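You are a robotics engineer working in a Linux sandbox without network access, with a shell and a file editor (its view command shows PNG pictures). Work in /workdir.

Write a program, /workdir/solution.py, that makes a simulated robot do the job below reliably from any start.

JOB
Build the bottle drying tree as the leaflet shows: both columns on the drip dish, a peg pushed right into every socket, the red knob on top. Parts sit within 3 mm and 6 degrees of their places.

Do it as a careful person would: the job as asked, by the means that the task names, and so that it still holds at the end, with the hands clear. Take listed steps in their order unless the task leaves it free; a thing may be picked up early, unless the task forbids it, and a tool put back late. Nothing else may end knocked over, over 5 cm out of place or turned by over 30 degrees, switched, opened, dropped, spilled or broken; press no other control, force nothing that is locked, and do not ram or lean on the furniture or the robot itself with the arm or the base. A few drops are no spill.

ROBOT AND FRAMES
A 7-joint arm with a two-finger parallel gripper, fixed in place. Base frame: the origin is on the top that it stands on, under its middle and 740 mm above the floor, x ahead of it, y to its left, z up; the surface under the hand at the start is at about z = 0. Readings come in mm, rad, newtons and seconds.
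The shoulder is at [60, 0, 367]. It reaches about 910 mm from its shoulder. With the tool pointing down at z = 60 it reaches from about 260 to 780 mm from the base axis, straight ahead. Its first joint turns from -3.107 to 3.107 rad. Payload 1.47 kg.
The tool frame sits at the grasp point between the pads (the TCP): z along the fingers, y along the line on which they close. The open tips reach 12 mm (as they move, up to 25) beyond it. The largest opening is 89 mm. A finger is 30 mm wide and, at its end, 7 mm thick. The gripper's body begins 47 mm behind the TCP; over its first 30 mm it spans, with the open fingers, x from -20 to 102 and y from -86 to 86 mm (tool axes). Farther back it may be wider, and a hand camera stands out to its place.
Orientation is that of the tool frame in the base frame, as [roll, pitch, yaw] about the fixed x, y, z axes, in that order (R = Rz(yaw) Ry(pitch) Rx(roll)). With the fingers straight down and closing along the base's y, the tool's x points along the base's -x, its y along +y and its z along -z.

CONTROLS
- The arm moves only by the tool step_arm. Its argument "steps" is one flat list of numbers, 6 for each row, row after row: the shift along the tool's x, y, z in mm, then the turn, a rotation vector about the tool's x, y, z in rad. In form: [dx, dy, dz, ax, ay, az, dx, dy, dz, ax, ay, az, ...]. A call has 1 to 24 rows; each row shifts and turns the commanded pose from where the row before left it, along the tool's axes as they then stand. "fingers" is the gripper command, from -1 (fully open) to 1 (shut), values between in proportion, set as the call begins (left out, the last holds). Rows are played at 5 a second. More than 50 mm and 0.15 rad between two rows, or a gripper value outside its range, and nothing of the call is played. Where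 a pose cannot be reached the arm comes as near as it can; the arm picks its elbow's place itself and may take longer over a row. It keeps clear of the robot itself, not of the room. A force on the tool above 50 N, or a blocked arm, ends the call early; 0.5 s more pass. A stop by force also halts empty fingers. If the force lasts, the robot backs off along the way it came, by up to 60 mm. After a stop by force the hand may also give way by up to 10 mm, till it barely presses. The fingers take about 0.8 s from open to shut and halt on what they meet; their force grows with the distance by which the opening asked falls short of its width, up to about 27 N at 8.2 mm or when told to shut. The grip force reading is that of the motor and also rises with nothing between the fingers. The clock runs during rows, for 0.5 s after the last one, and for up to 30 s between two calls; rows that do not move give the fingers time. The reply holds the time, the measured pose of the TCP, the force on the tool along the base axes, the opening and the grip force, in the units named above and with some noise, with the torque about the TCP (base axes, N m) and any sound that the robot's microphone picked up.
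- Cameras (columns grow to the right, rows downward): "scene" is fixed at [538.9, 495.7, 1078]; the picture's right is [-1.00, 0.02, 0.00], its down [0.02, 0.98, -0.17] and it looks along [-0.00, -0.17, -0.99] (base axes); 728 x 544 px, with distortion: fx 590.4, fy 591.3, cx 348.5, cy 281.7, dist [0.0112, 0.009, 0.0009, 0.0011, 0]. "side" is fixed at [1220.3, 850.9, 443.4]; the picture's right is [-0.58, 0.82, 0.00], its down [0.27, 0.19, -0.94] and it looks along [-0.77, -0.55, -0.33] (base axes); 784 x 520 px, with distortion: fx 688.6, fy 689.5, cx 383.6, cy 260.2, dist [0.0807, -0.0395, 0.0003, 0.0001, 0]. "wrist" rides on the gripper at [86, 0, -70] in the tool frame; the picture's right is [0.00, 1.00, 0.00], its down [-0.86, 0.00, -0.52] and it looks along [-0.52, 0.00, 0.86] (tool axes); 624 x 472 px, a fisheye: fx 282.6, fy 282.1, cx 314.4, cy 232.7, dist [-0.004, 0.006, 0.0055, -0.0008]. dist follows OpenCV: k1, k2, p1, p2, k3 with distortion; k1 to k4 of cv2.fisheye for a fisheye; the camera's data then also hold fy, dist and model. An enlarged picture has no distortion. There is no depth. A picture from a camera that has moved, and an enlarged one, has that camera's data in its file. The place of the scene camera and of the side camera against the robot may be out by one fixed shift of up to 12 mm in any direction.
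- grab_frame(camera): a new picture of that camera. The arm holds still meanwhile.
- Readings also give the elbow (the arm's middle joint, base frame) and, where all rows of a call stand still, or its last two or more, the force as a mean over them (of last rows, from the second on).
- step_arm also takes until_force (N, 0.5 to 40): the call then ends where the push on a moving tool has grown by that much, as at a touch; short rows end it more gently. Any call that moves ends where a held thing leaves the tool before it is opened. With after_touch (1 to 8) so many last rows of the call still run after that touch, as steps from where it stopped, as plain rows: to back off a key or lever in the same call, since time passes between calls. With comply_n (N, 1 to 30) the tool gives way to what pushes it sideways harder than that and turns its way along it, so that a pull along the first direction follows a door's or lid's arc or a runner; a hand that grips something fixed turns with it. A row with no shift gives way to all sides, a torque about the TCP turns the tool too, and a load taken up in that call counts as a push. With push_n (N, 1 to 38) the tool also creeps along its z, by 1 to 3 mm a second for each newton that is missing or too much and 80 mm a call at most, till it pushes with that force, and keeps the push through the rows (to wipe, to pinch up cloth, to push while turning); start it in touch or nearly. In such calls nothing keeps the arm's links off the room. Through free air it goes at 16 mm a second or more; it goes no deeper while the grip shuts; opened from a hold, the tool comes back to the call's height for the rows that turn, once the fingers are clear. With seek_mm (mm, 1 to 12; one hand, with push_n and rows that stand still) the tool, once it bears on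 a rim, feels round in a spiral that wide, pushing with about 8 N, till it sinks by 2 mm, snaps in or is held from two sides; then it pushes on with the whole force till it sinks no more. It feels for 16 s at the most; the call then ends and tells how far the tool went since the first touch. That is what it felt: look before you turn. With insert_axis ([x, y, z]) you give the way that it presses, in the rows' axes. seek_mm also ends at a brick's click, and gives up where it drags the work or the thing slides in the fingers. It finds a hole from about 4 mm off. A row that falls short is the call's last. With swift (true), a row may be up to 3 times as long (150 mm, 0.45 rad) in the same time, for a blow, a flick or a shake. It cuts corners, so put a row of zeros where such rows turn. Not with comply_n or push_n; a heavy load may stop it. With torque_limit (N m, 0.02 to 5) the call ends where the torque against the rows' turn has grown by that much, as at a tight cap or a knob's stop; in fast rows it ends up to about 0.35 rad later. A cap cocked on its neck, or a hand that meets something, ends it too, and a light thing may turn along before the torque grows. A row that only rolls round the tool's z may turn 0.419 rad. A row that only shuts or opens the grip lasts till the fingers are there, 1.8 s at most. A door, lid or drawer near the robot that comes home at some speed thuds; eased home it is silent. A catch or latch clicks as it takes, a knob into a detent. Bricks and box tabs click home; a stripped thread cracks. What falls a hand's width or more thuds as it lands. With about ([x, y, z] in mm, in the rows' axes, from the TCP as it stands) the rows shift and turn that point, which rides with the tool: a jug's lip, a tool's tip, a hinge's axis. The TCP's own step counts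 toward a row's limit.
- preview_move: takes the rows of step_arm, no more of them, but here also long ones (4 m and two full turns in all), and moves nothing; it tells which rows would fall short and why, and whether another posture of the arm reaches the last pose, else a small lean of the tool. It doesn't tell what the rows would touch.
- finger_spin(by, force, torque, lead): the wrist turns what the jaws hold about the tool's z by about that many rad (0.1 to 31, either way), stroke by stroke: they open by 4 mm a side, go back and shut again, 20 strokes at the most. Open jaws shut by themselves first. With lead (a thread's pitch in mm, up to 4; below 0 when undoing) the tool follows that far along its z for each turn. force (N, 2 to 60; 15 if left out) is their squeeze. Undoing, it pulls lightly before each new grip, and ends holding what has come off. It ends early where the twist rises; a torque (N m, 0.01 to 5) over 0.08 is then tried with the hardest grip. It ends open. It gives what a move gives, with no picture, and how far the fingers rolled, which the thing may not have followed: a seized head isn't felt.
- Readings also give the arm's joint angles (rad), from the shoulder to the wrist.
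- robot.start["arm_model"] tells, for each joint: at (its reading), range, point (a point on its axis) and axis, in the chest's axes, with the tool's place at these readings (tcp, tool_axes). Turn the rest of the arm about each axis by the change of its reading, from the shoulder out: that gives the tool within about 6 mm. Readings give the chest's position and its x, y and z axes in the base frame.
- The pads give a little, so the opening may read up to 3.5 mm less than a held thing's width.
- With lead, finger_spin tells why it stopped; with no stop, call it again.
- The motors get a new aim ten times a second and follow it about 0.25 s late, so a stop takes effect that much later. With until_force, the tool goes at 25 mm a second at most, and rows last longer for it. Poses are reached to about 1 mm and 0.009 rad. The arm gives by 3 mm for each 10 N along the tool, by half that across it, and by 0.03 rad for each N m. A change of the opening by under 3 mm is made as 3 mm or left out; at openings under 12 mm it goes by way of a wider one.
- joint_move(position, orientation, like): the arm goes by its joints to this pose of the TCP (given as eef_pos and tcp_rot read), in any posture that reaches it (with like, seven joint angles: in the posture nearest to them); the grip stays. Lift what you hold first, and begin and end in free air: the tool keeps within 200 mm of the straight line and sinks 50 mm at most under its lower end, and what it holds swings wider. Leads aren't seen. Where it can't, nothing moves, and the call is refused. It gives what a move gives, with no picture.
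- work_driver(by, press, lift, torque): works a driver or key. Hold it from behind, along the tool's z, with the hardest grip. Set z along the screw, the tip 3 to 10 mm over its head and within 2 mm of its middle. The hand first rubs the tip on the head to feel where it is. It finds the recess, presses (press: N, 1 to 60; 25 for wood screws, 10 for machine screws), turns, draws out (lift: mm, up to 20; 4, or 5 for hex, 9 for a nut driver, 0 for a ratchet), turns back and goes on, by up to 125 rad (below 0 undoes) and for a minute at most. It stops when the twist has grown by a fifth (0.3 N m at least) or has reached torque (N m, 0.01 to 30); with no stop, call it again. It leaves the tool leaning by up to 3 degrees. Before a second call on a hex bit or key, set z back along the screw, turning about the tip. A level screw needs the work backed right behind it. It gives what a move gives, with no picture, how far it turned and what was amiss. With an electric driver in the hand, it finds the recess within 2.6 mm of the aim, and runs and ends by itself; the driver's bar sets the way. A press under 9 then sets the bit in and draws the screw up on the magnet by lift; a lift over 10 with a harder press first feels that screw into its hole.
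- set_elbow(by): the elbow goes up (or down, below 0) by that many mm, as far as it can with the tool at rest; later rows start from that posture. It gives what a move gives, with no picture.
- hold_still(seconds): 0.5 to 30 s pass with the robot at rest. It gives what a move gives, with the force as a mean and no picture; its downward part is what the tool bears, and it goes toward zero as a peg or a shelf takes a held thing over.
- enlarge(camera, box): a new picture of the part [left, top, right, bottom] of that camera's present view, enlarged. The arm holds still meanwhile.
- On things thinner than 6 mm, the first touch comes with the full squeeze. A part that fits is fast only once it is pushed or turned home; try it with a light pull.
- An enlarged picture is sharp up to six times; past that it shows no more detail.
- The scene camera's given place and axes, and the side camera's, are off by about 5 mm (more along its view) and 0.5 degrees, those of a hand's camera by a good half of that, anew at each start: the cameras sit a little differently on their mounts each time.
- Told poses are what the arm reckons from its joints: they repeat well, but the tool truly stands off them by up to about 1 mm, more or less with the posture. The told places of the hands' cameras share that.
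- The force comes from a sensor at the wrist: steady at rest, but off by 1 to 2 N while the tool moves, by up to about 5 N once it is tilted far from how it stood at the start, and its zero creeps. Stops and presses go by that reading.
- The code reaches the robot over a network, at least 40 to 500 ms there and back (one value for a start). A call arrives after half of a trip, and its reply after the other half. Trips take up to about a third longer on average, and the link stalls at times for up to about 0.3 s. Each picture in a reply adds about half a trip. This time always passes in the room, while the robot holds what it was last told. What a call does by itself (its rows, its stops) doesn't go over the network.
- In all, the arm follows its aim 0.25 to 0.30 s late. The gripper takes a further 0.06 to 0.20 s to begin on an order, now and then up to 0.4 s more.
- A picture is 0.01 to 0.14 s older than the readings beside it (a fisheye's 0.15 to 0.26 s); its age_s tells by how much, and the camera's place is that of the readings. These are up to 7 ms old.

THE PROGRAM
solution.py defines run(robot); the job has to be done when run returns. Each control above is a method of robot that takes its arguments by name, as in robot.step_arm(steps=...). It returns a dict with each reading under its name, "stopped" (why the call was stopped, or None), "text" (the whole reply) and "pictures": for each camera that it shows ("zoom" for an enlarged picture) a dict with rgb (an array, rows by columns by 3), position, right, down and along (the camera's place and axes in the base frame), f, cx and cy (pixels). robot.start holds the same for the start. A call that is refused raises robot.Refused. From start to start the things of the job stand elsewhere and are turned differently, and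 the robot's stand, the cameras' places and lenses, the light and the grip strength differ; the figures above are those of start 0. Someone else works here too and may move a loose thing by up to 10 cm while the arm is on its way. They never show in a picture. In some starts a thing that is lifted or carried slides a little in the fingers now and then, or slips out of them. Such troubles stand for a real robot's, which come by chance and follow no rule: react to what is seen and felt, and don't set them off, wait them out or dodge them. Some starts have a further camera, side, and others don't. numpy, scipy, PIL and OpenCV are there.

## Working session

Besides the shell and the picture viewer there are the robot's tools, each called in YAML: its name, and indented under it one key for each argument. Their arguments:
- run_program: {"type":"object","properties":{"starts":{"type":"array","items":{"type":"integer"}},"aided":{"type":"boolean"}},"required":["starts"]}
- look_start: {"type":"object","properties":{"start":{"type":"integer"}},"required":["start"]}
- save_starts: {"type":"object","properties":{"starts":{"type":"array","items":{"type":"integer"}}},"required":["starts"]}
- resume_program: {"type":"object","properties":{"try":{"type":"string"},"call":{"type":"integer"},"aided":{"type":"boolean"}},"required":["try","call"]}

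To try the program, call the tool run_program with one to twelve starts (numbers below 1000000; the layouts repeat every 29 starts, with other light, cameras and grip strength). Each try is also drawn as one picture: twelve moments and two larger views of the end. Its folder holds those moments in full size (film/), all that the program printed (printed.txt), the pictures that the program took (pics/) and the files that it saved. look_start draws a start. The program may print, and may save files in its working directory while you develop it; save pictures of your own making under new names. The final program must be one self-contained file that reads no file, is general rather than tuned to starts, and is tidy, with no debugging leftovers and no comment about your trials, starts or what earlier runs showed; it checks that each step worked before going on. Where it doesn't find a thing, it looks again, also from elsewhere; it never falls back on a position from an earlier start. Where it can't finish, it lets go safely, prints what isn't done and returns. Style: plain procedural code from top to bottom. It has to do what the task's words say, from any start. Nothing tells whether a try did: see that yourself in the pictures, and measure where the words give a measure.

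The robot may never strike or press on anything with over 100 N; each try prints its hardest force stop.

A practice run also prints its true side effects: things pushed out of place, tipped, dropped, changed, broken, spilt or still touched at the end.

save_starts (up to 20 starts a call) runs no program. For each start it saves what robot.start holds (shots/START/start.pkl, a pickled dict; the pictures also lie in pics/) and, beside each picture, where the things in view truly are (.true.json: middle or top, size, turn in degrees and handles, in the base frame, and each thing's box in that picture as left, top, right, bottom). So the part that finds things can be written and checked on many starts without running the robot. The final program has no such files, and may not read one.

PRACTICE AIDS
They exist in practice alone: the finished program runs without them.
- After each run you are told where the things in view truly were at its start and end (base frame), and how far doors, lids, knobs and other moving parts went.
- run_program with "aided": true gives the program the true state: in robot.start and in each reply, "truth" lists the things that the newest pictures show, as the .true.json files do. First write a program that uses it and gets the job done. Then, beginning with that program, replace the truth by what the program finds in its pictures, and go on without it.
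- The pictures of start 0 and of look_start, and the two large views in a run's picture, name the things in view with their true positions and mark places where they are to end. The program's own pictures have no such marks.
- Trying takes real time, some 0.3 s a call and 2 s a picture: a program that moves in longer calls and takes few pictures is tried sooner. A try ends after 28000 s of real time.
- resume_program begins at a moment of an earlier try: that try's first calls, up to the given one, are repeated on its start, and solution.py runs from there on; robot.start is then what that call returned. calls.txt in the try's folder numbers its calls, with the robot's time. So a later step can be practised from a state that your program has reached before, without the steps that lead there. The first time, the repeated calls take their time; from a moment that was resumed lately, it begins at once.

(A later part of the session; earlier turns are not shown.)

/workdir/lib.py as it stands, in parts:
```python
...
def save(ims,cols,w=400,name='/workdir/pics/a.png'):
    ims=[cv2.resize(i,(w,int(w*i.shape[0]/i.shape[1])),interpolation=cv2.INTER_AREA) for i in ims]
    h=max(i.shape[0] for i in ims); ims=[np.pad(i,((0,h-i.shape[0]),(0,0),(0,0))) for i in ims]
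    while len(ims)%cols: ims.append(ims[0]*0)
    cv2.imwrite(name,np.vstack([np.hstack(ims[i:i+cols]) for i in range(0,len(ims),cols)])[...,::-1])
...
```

View /workdir/runs/030_start81/film.png

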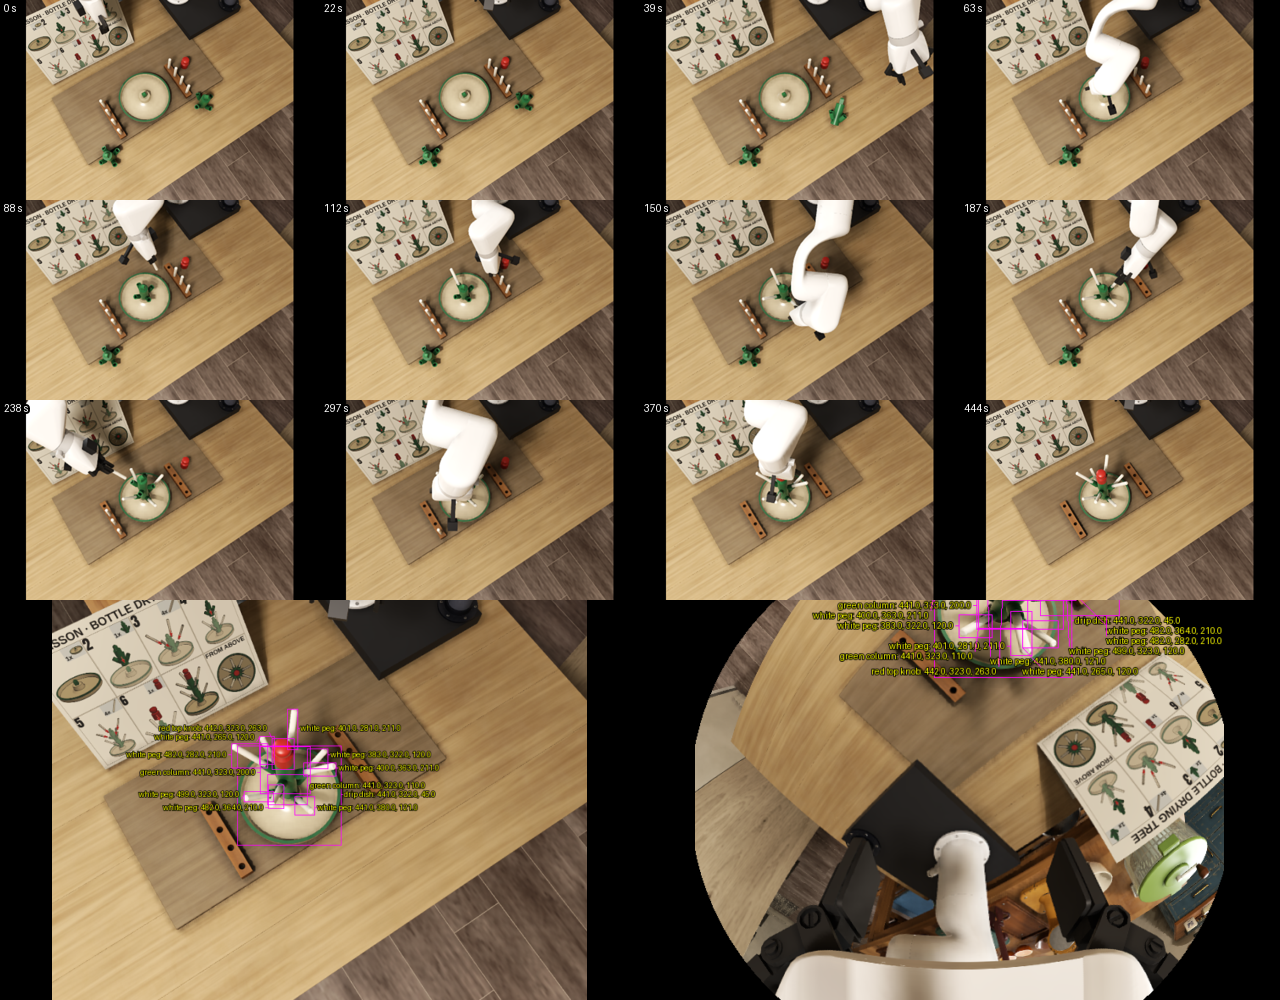

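```bash
cd /workdir && for s in 81 85; do echo "=== $s"; head -32 runs/030_start$s/calls.txt | cut -c1-260; ls runs/030_start$s/pics | head -40 | tr '\n' ' '; echo; ls runs/030_start$s/film; done; grep -n "not where it was" solution.py
```

```text
=== 81
1 3.3 s step_arm
2 3.5 s grab_frame
3 7.4 s joint_move
4 7.7 s enlarge
5 8.2 s enlarge
6 12.3 s joint_move
7 12.5 s enlarge
8 15.2 s joint_move
9 15.3 s enlarge
10 18.3 s joint_move
11 18.5 s enlarge
12 21.6 s joint_move
13 21.7 s enlarge
14 22.2 s grab_frame
15 22.5 s enlarge
16 23.6 s enlarge
17 24.8 s enlarge
18 27.9 s step_arm
19 30.0 s joint_move
20 30.1 s enlarge
21 33.0 s joint_move
22 33.1 s grab_frame
23 33.4 s enlarge
24 36.4 s step_arm
25 38.5 s joint_move
26 40.7 s joint_move
27 41.8 s joint_move
28 41.9 s enlarge
29 43.4 s step_arm
30 46.5 s step_arm
31 47.6 s step_arm
32 48.7 s step_arm
000_scene.json 000_scene.png 000_side.json 000_side.png 000_wrist.json 000_wrist.png 002_scene.json 002_scene.png 004_zoom.json 004_zoom.png 005_zoom.json 005_zoom.png 008_zoom.json 008_zoom.png 010_zoom.json 010_zoom.png 013_zoom.json 013_zoom.png 015_zoom.json 015_zoom.png 016_scene.json 016_scene.png 017_zoom.json 017_zoom.png 018_zoom.json 018_zoom.png 019_zoom.json 019_zoom.png 023_zoom.json 023_zoom.png 026_scene.json 026_scene.png 027_zoom.json 027_zoom.png 033_zoom.json 033_zoom.png 048_zoom.json 048_zoom.png 054_zoom.json 054_zoom.png 
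00_0s.png
01_22s.png
02_39s.png
03_63s.png
04_88s.png
05_112s.png
06_150s.png
07_187s.png
08_238s.png
09_297s.png
10_370s.png
11_444s.png
=== 85
1 2.2 s step_arm
2 2.4 s grab_frame
3 5.9 s joint_move
4 6.2 s enlarge
5 6.7 s enlarge
6 10.8 s joint_move
7 11.0 s enlarge
8 13.9 s joint_move
9 14.2 s enlarge
10 17.1 s joint_move
11 17.3 s enlarge
12 20.4 s joint_move
13 20.6 s enlarge
14 21.2 s grab_frame
15 21.6 s enlarge
16 22.7 s enlarge
17 23.6 s enlarge
18 26.6 s step_arm
19 28.8 s joint_move
20 28.9 s enlarge
21 31.8 s joint_move
22 32.0 s grab_frame
23 32.4 s enlarge
24 36.1 s joint_move
25 36.3 s enlarge
26 37.9 s step_arm
27 41.0 s step_arm
28 42.2 s step_arm
29 43.3 s step_arm
30 44.6 s step_arm
31 47.0 s step_arm
32 50.7 s step_arm
000_scene.json 000_scene.png 000_side.json 000_side.png 000_wrist.json 000_wrist.png 002_scene.json 002_scene.png 004_zoom.json 004_zoom.png 005_zoom.json 005_zoom.png 008_zoom.json 008_zoom.png 010_zoom.json 010_zoom.png 013_zoom.json 013_zoom.png 015_zoom.json 015_zoom.png 016_scene.json 016_scene.png 017_zoom.json 017_zoom.png 018_zoom.json 018_zoom.png 019_zoom.json 019_zoom.png 023_zoom.json 023_zoom.png 026_scene.json 026_scene.png 027_zoom.json 027_zoom.png 029_zoom.json 029_zoom.png 040_zoom.json 040_zoom.png 046_zoom.json 046_zoom.png 
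00_0s.png
01_21s.png
02_38s.png
03_63s.png
04_87s.png
05_112s.png
06_153s.png
07_194s.png
08_243s.png
09_301s.png
10_374s.png
11_451s.png
1233:            raise Trouble('the drip dish is not where it was')
1386:        raise Trouble(f'the {thing["kind"]} is not where it was')
1496:        raise Trouble('the tree is not where it was')
```

View /workdir/runs/030_start85/film.png

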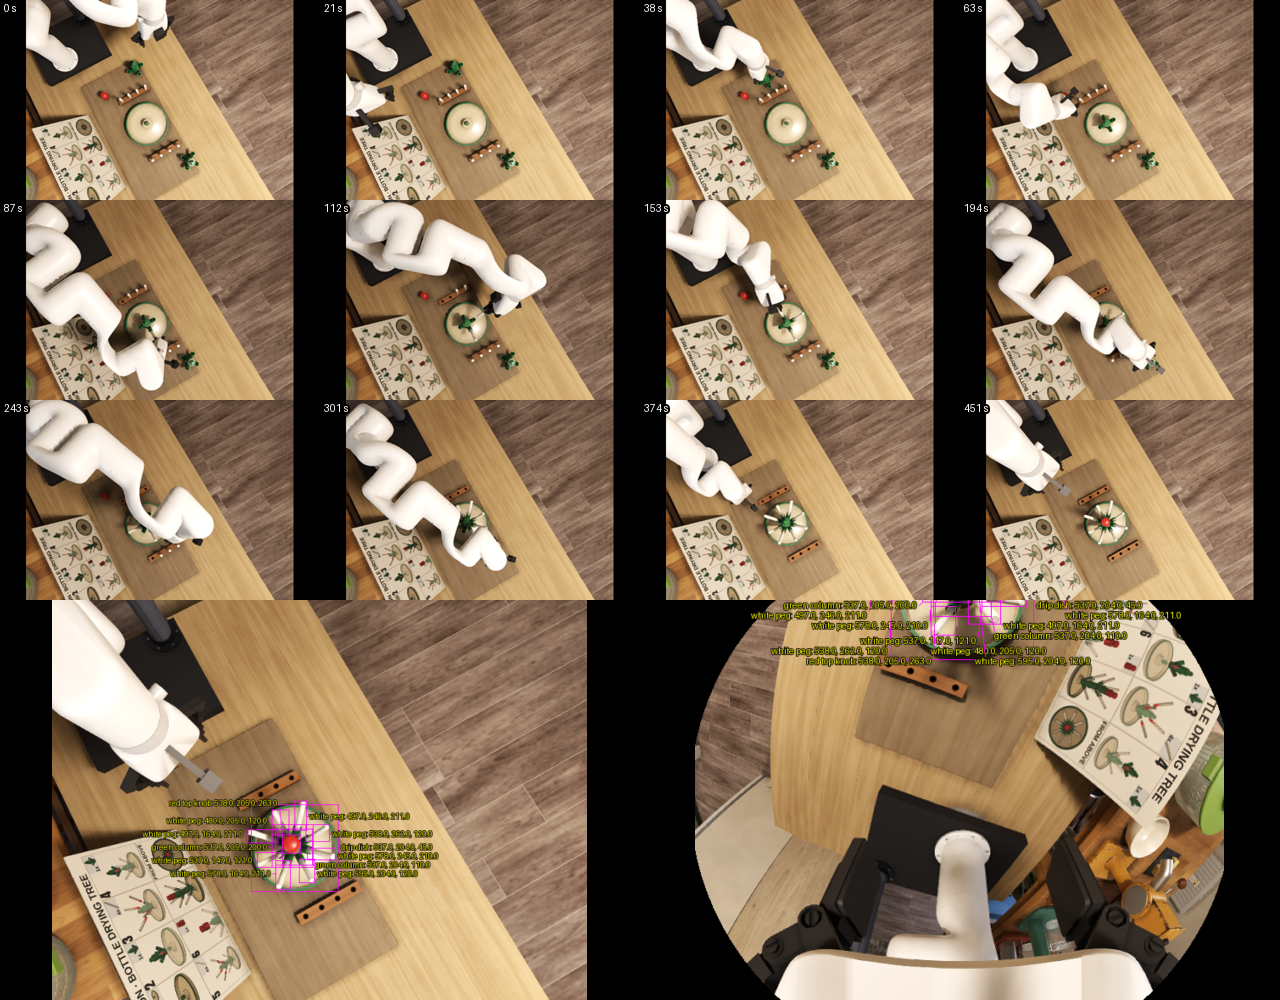

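```bash
cd /workdir && cat > /tmp/m81.py <<'E'
import json, numpy as np
from PIL import Image, ImageDraw
W=Image.new('RGB',(1600,800))
for r,s in enumerate((81,85)):
    for c,n in enumerate(('016_scene','023_zoom','026_scene','027_zoom')):
        p=f'runs/030_start{s}/pics/{n}'
        im=Image.open(p+'.png').convert('RGB'); im.thumbnail((400,390))
        ImageDraw.Draw(im).text((4,4),f'{s} {n}',fill=(255,255,0))
        W.paste(im,(400*c,400*r))
        j=json.load(open(p+'.json')); print(s,n,{k:j[k] for k in j if k in('position','along','age_s','camera')})
W.save('/tmp/m81.png')
E
python3 /tmp/m81.py; sed -n 1365,1392p solution.py; grep -nE "^def (travel|go|move|fly|raise_|rise|lift)[a-z_]*" solution.py
```

```text
81 016_scene {'position': [571.5, 616.2, 1045.7], 'along': [-0.1524, -0.2447, -0.9575], 'age_s': 0.106}
81 023_zoom {'position': [299.0, 544.6, 252.2], 'along': [-0.3386, -0.4009, -0.8512], 'age_s': 0.239}
81 026_scene {'position': [571.5, 616.2, 1045.7], 'along': [-0.1524, -0.2447, -0.9575], 'age_s': 0.119}
81 027_zoom {'position': [571.5, 616.2, 1045.7], 'along': [-0.1524, -0.2447, -0.9575], 'age_s': 0.119}
85 016_scene {'position': [585.0, 218.0, 1054.9], 'along': [-0.1176, 0.0641, -0.991], 'age_s': 0.073}
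85 023_zoom {'position': [307.8, 352.5, 264.2], 'along': [-0.3433, -0.3909, -0.8541], 'age_s': 0.178}
85 026_scene {'position': [585.0, 218.0, 1054.9], 'along': [-0.1176, 0.0641, -0.991], 'age_s': 0.106}
85 027_zoom {'position': [585.0, 218.0, 1054.9], 'along': [-0.1176, 0.0641, -0.991], 'age_s': 0.105}
        for T in ends if chosen['cost'] > good_enough else []:
            thing['pose'] = T
            choice = choose_grip(thing, goal, grips, leeway)
            if choice['cost'] < chosen['cost']:
                chosen, end = choice, T
    thing['pose'] = end
    return chosen


def look_closely(thing):
    """Measures a thing that is in front of the wrist camera."""
    part, before, loose = PARTS[thing['kind']], thing['pose'], thing['state'] == 'loose'
    view = zoom('wrist', corners_of(part, before), 20 if loose else 12)
    T, share = measure(view, thing, [6, 6, 3, 0.04, 0.04, 0.1] if loose else [1.5, 1.5, 2, 0.02, 0.02, 0.02])
    if share < 0.55:
        doubt = [7, 7, 7, 0.1, 0.1, 0.15] if loose else [1.5, 1.5, 2, 0.08, 0.08, 0.1]
        guesses = [before] + leanings(before) * (thing['kind'] == 'peg' and not loose)
        T, share = best_measure(view, thing, doubt, before, guesses)
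    if share < 0.55:
        forget(thing)
        S['board in doubt'] = not loose
        raise Trouble(f'the {thing["kind"]} is not where it was')
    if thing['kind'] != 'column':
        T = T @ turn(Z * rotation_between(T, before)[2])
    thing['pose'] = grounded(view, part, T) if loose else T


def approach(thing, goal):
1016:def go_by_joints(a, b):
1070:def travel(q, opening=None):
1342:def goal_of(step):
1525:def rise_to(place, depth):
```

View /tmp/m81.png

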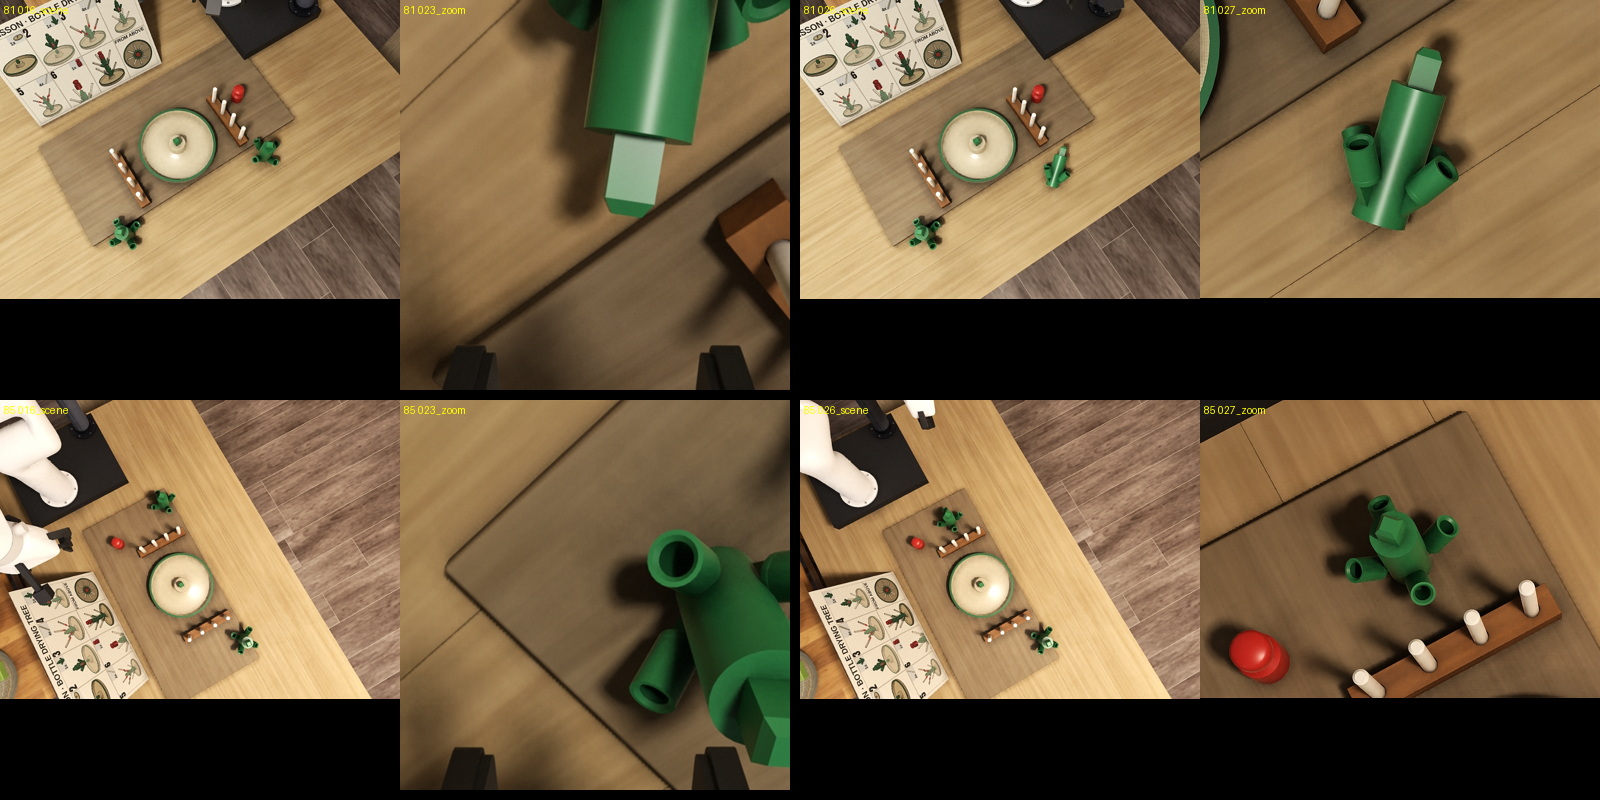

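```bash
cd /workdir && cat > /tmp/mall.py <<'E'
from PIL import Image, ImageDraw
groups=[(78,79,80,82),(83,84,86),(87,88,89)]
for g,ss in enumerate(groups):
    W=Image.new('RGB',(2560,1200))
    for i,s in enumerate(ss):
        im=Image.open(f'runs/030_start{s}/film.png').convert('RGB').crop((0,0,1280,600))
        ImageDraw.Draw(im).text((60,4),f'START {s}',fill=(0,255,255))
        W.paste(im,(1280*(i%2),600*(i//2)))
    W.resize((2000,938),Image.LANCZOS).save(f'/tmp/all{g}.png')
E
python3 /tmp/mall.py; for d in runs/030_*; do cmp -s $d/solution.py solution.py && echo "$d same file, $(wc -l < $d/calls.txt) calls, $(tail -1 $d/calls.txt)"; done
```

```text
runs/030_start78 same file, 268 calls, 268 490.9 s joint_move
runs/030_start79 same file, 278 calls, 278 456.7 s joint_move
runs/030_start80 same file, 302 calls, 302 476.6 s joint_move
runs/030_start81 same file, 280 calls, 280 443.6 s joint_move
runs/030_start82 same file, 278 calls, 278 443.5 s joint_move
runs/030_start83 same file, 249 calls, 249 438.0 s joint_move
runs/030_start84 same file, 244 calls, 244 363.3 s joint_move
runs/030_start85 same file, 276 calls, 276 450.9 s joint_move
runs/030_start86 same file, 272 calls, 272 418.2 s joint_move
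runs/030_start87 same file, 285 calls, 285 434.4 s joint_move
runs/030_start88 same file, 286 calls, 286 526.9 s joint_move
runs/030_start89 same file, 260 calls, 260 394.9 s joint_move
```

View /tmp/all0.png

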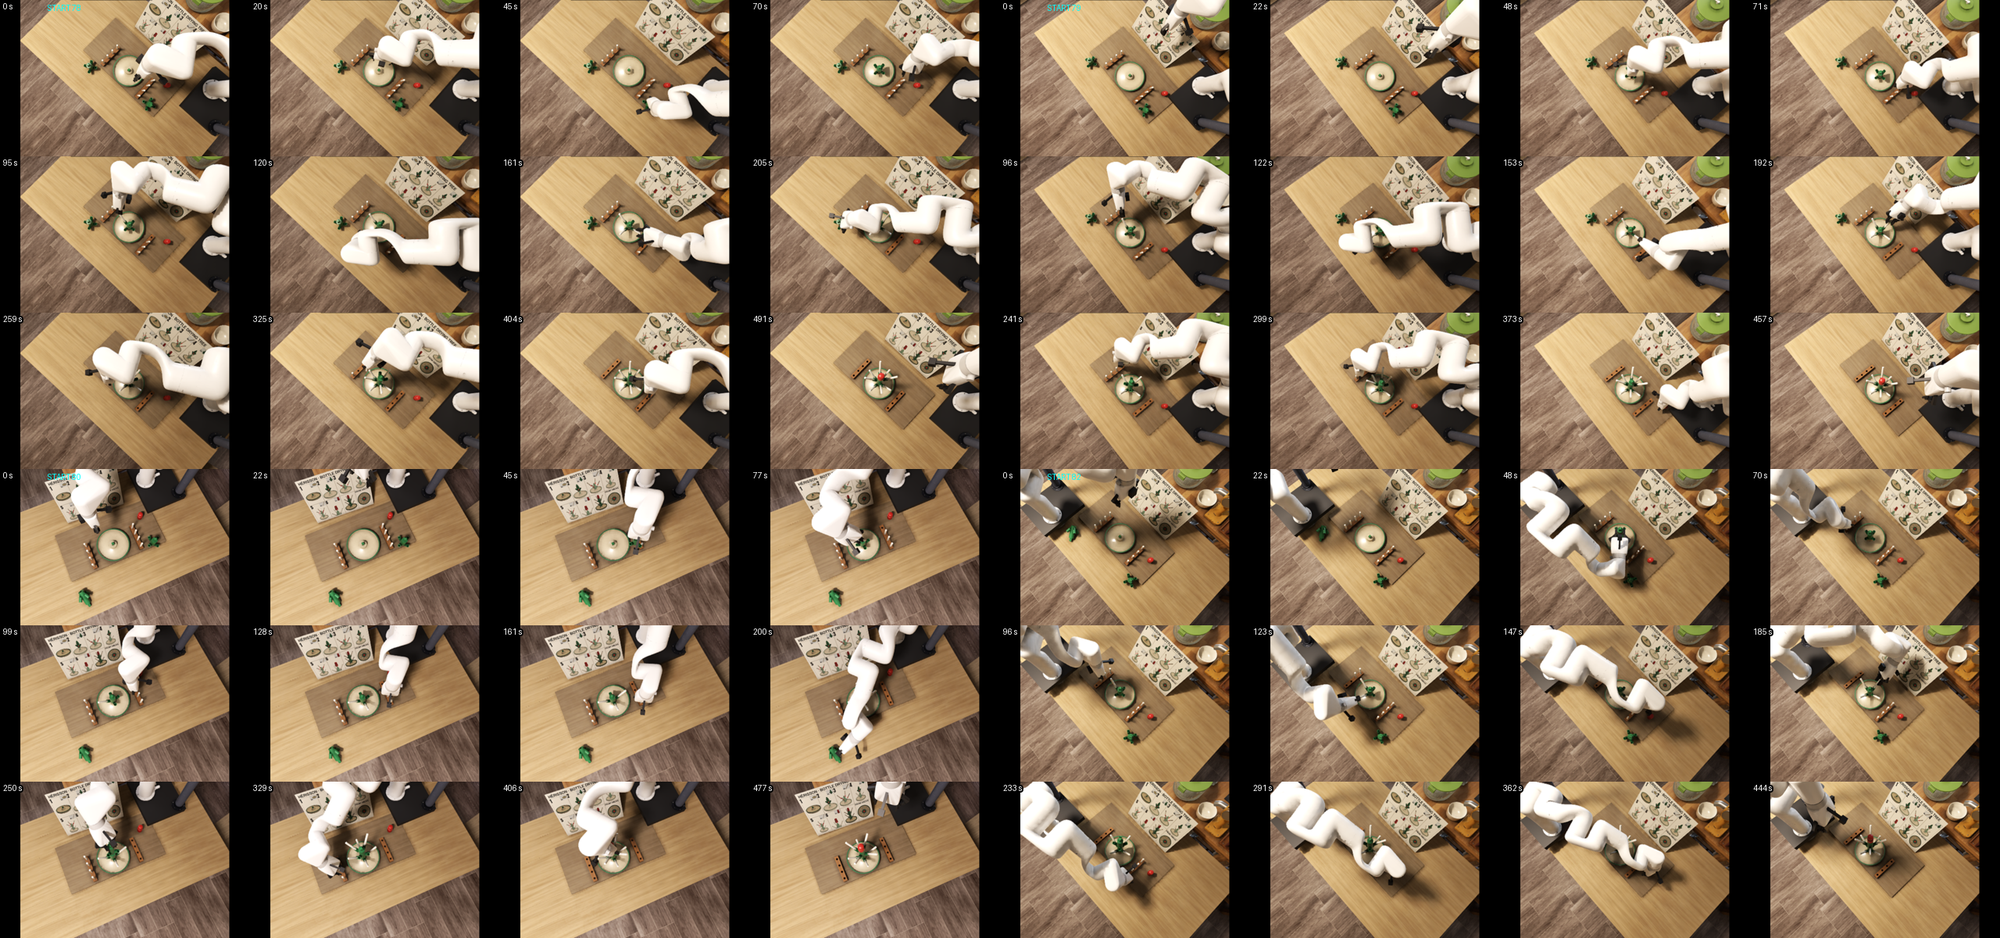

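View /tmp/all1.png

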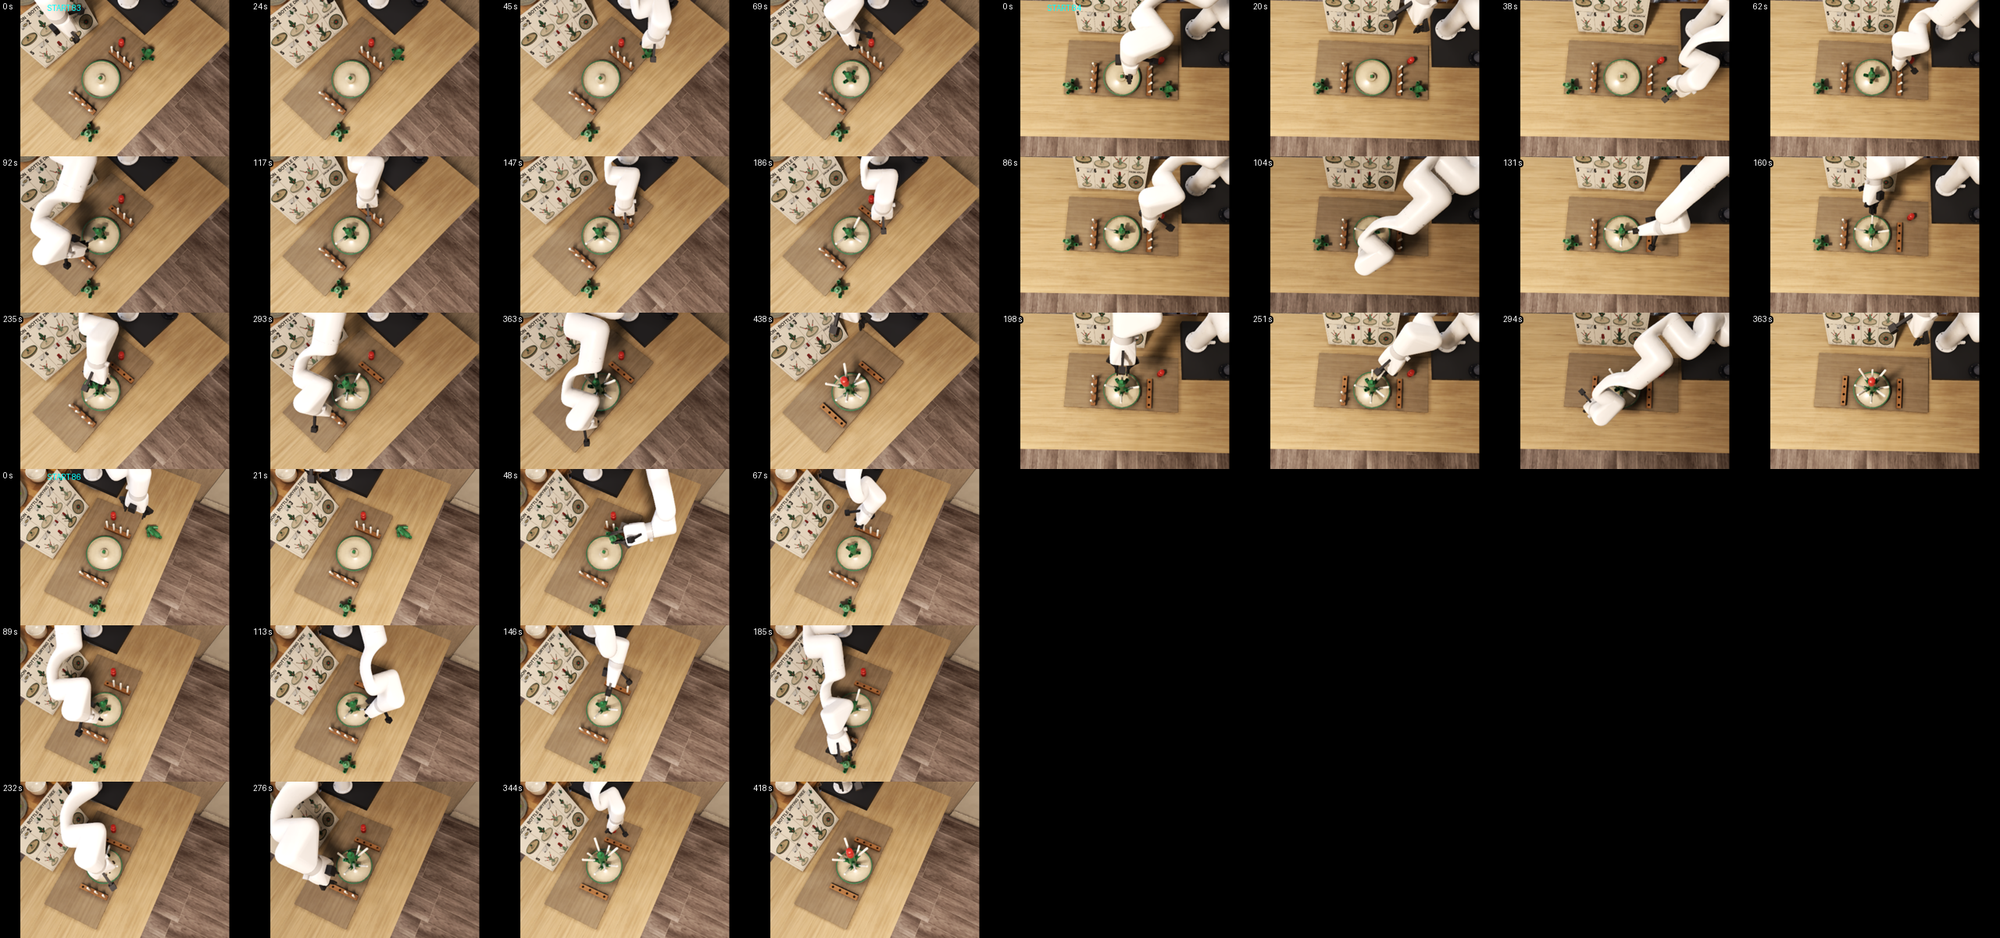

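View /tmp/all2.png

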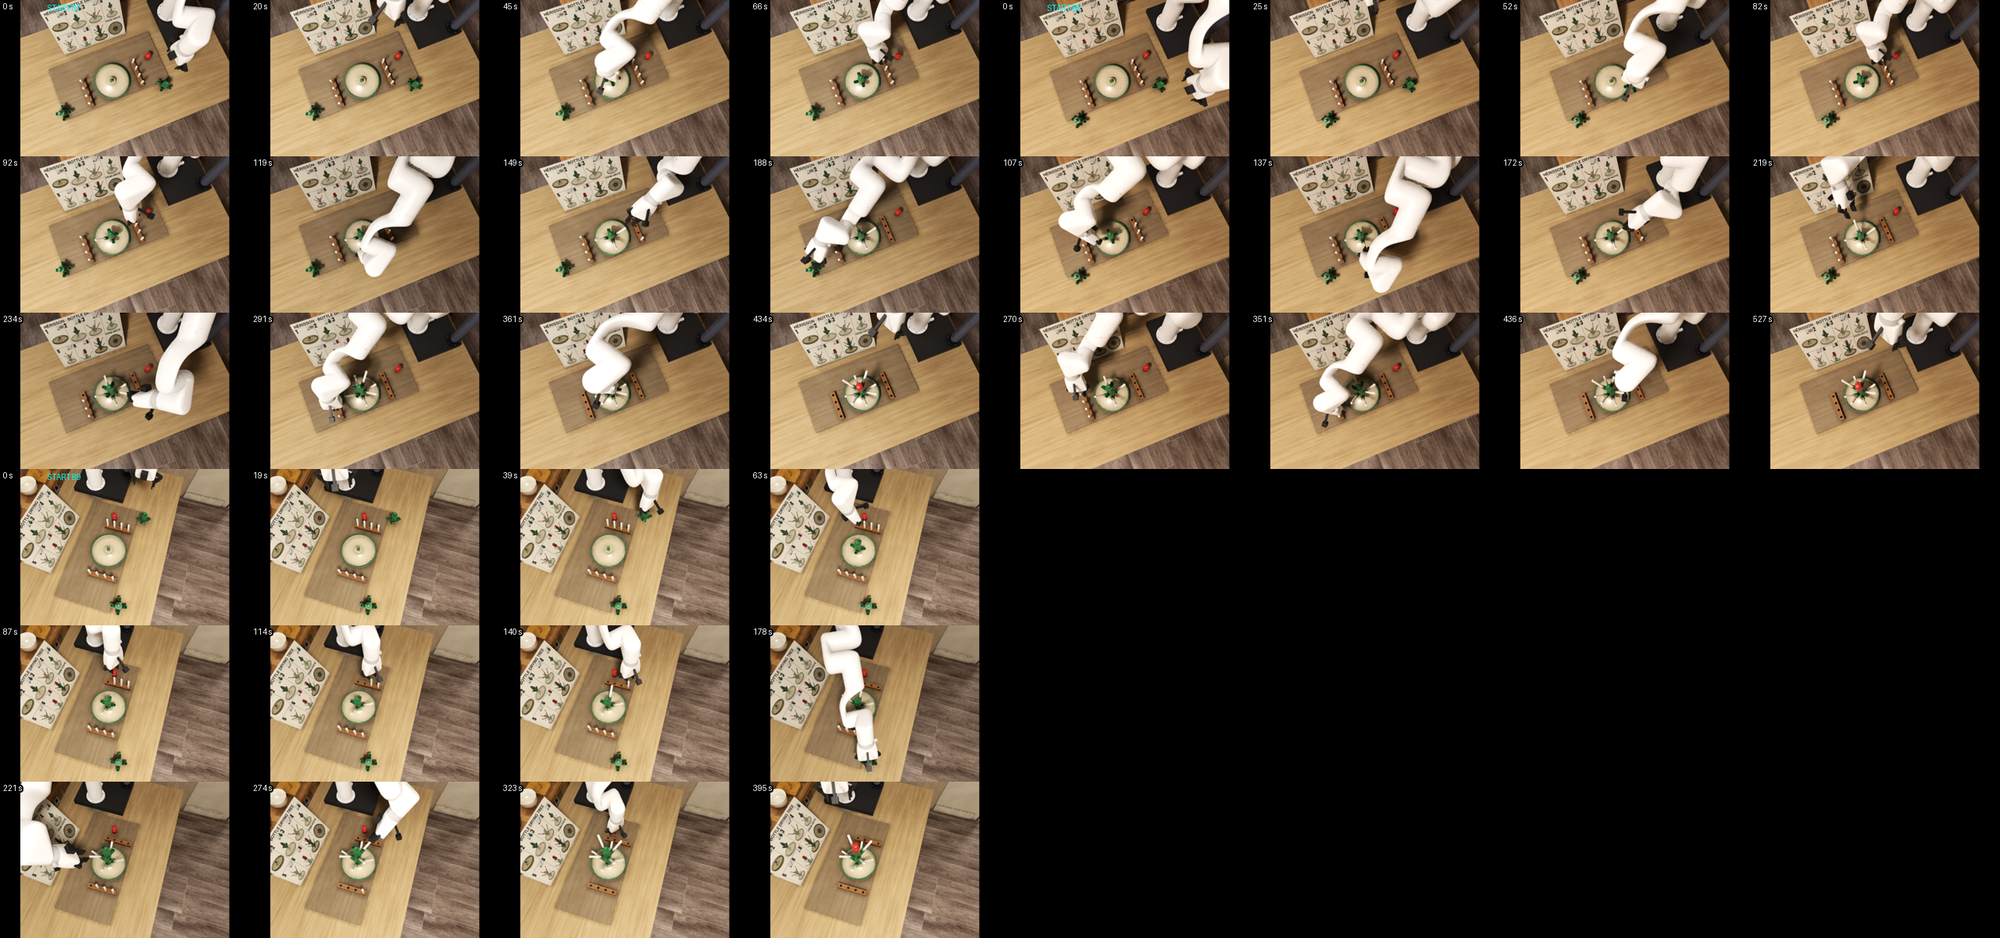

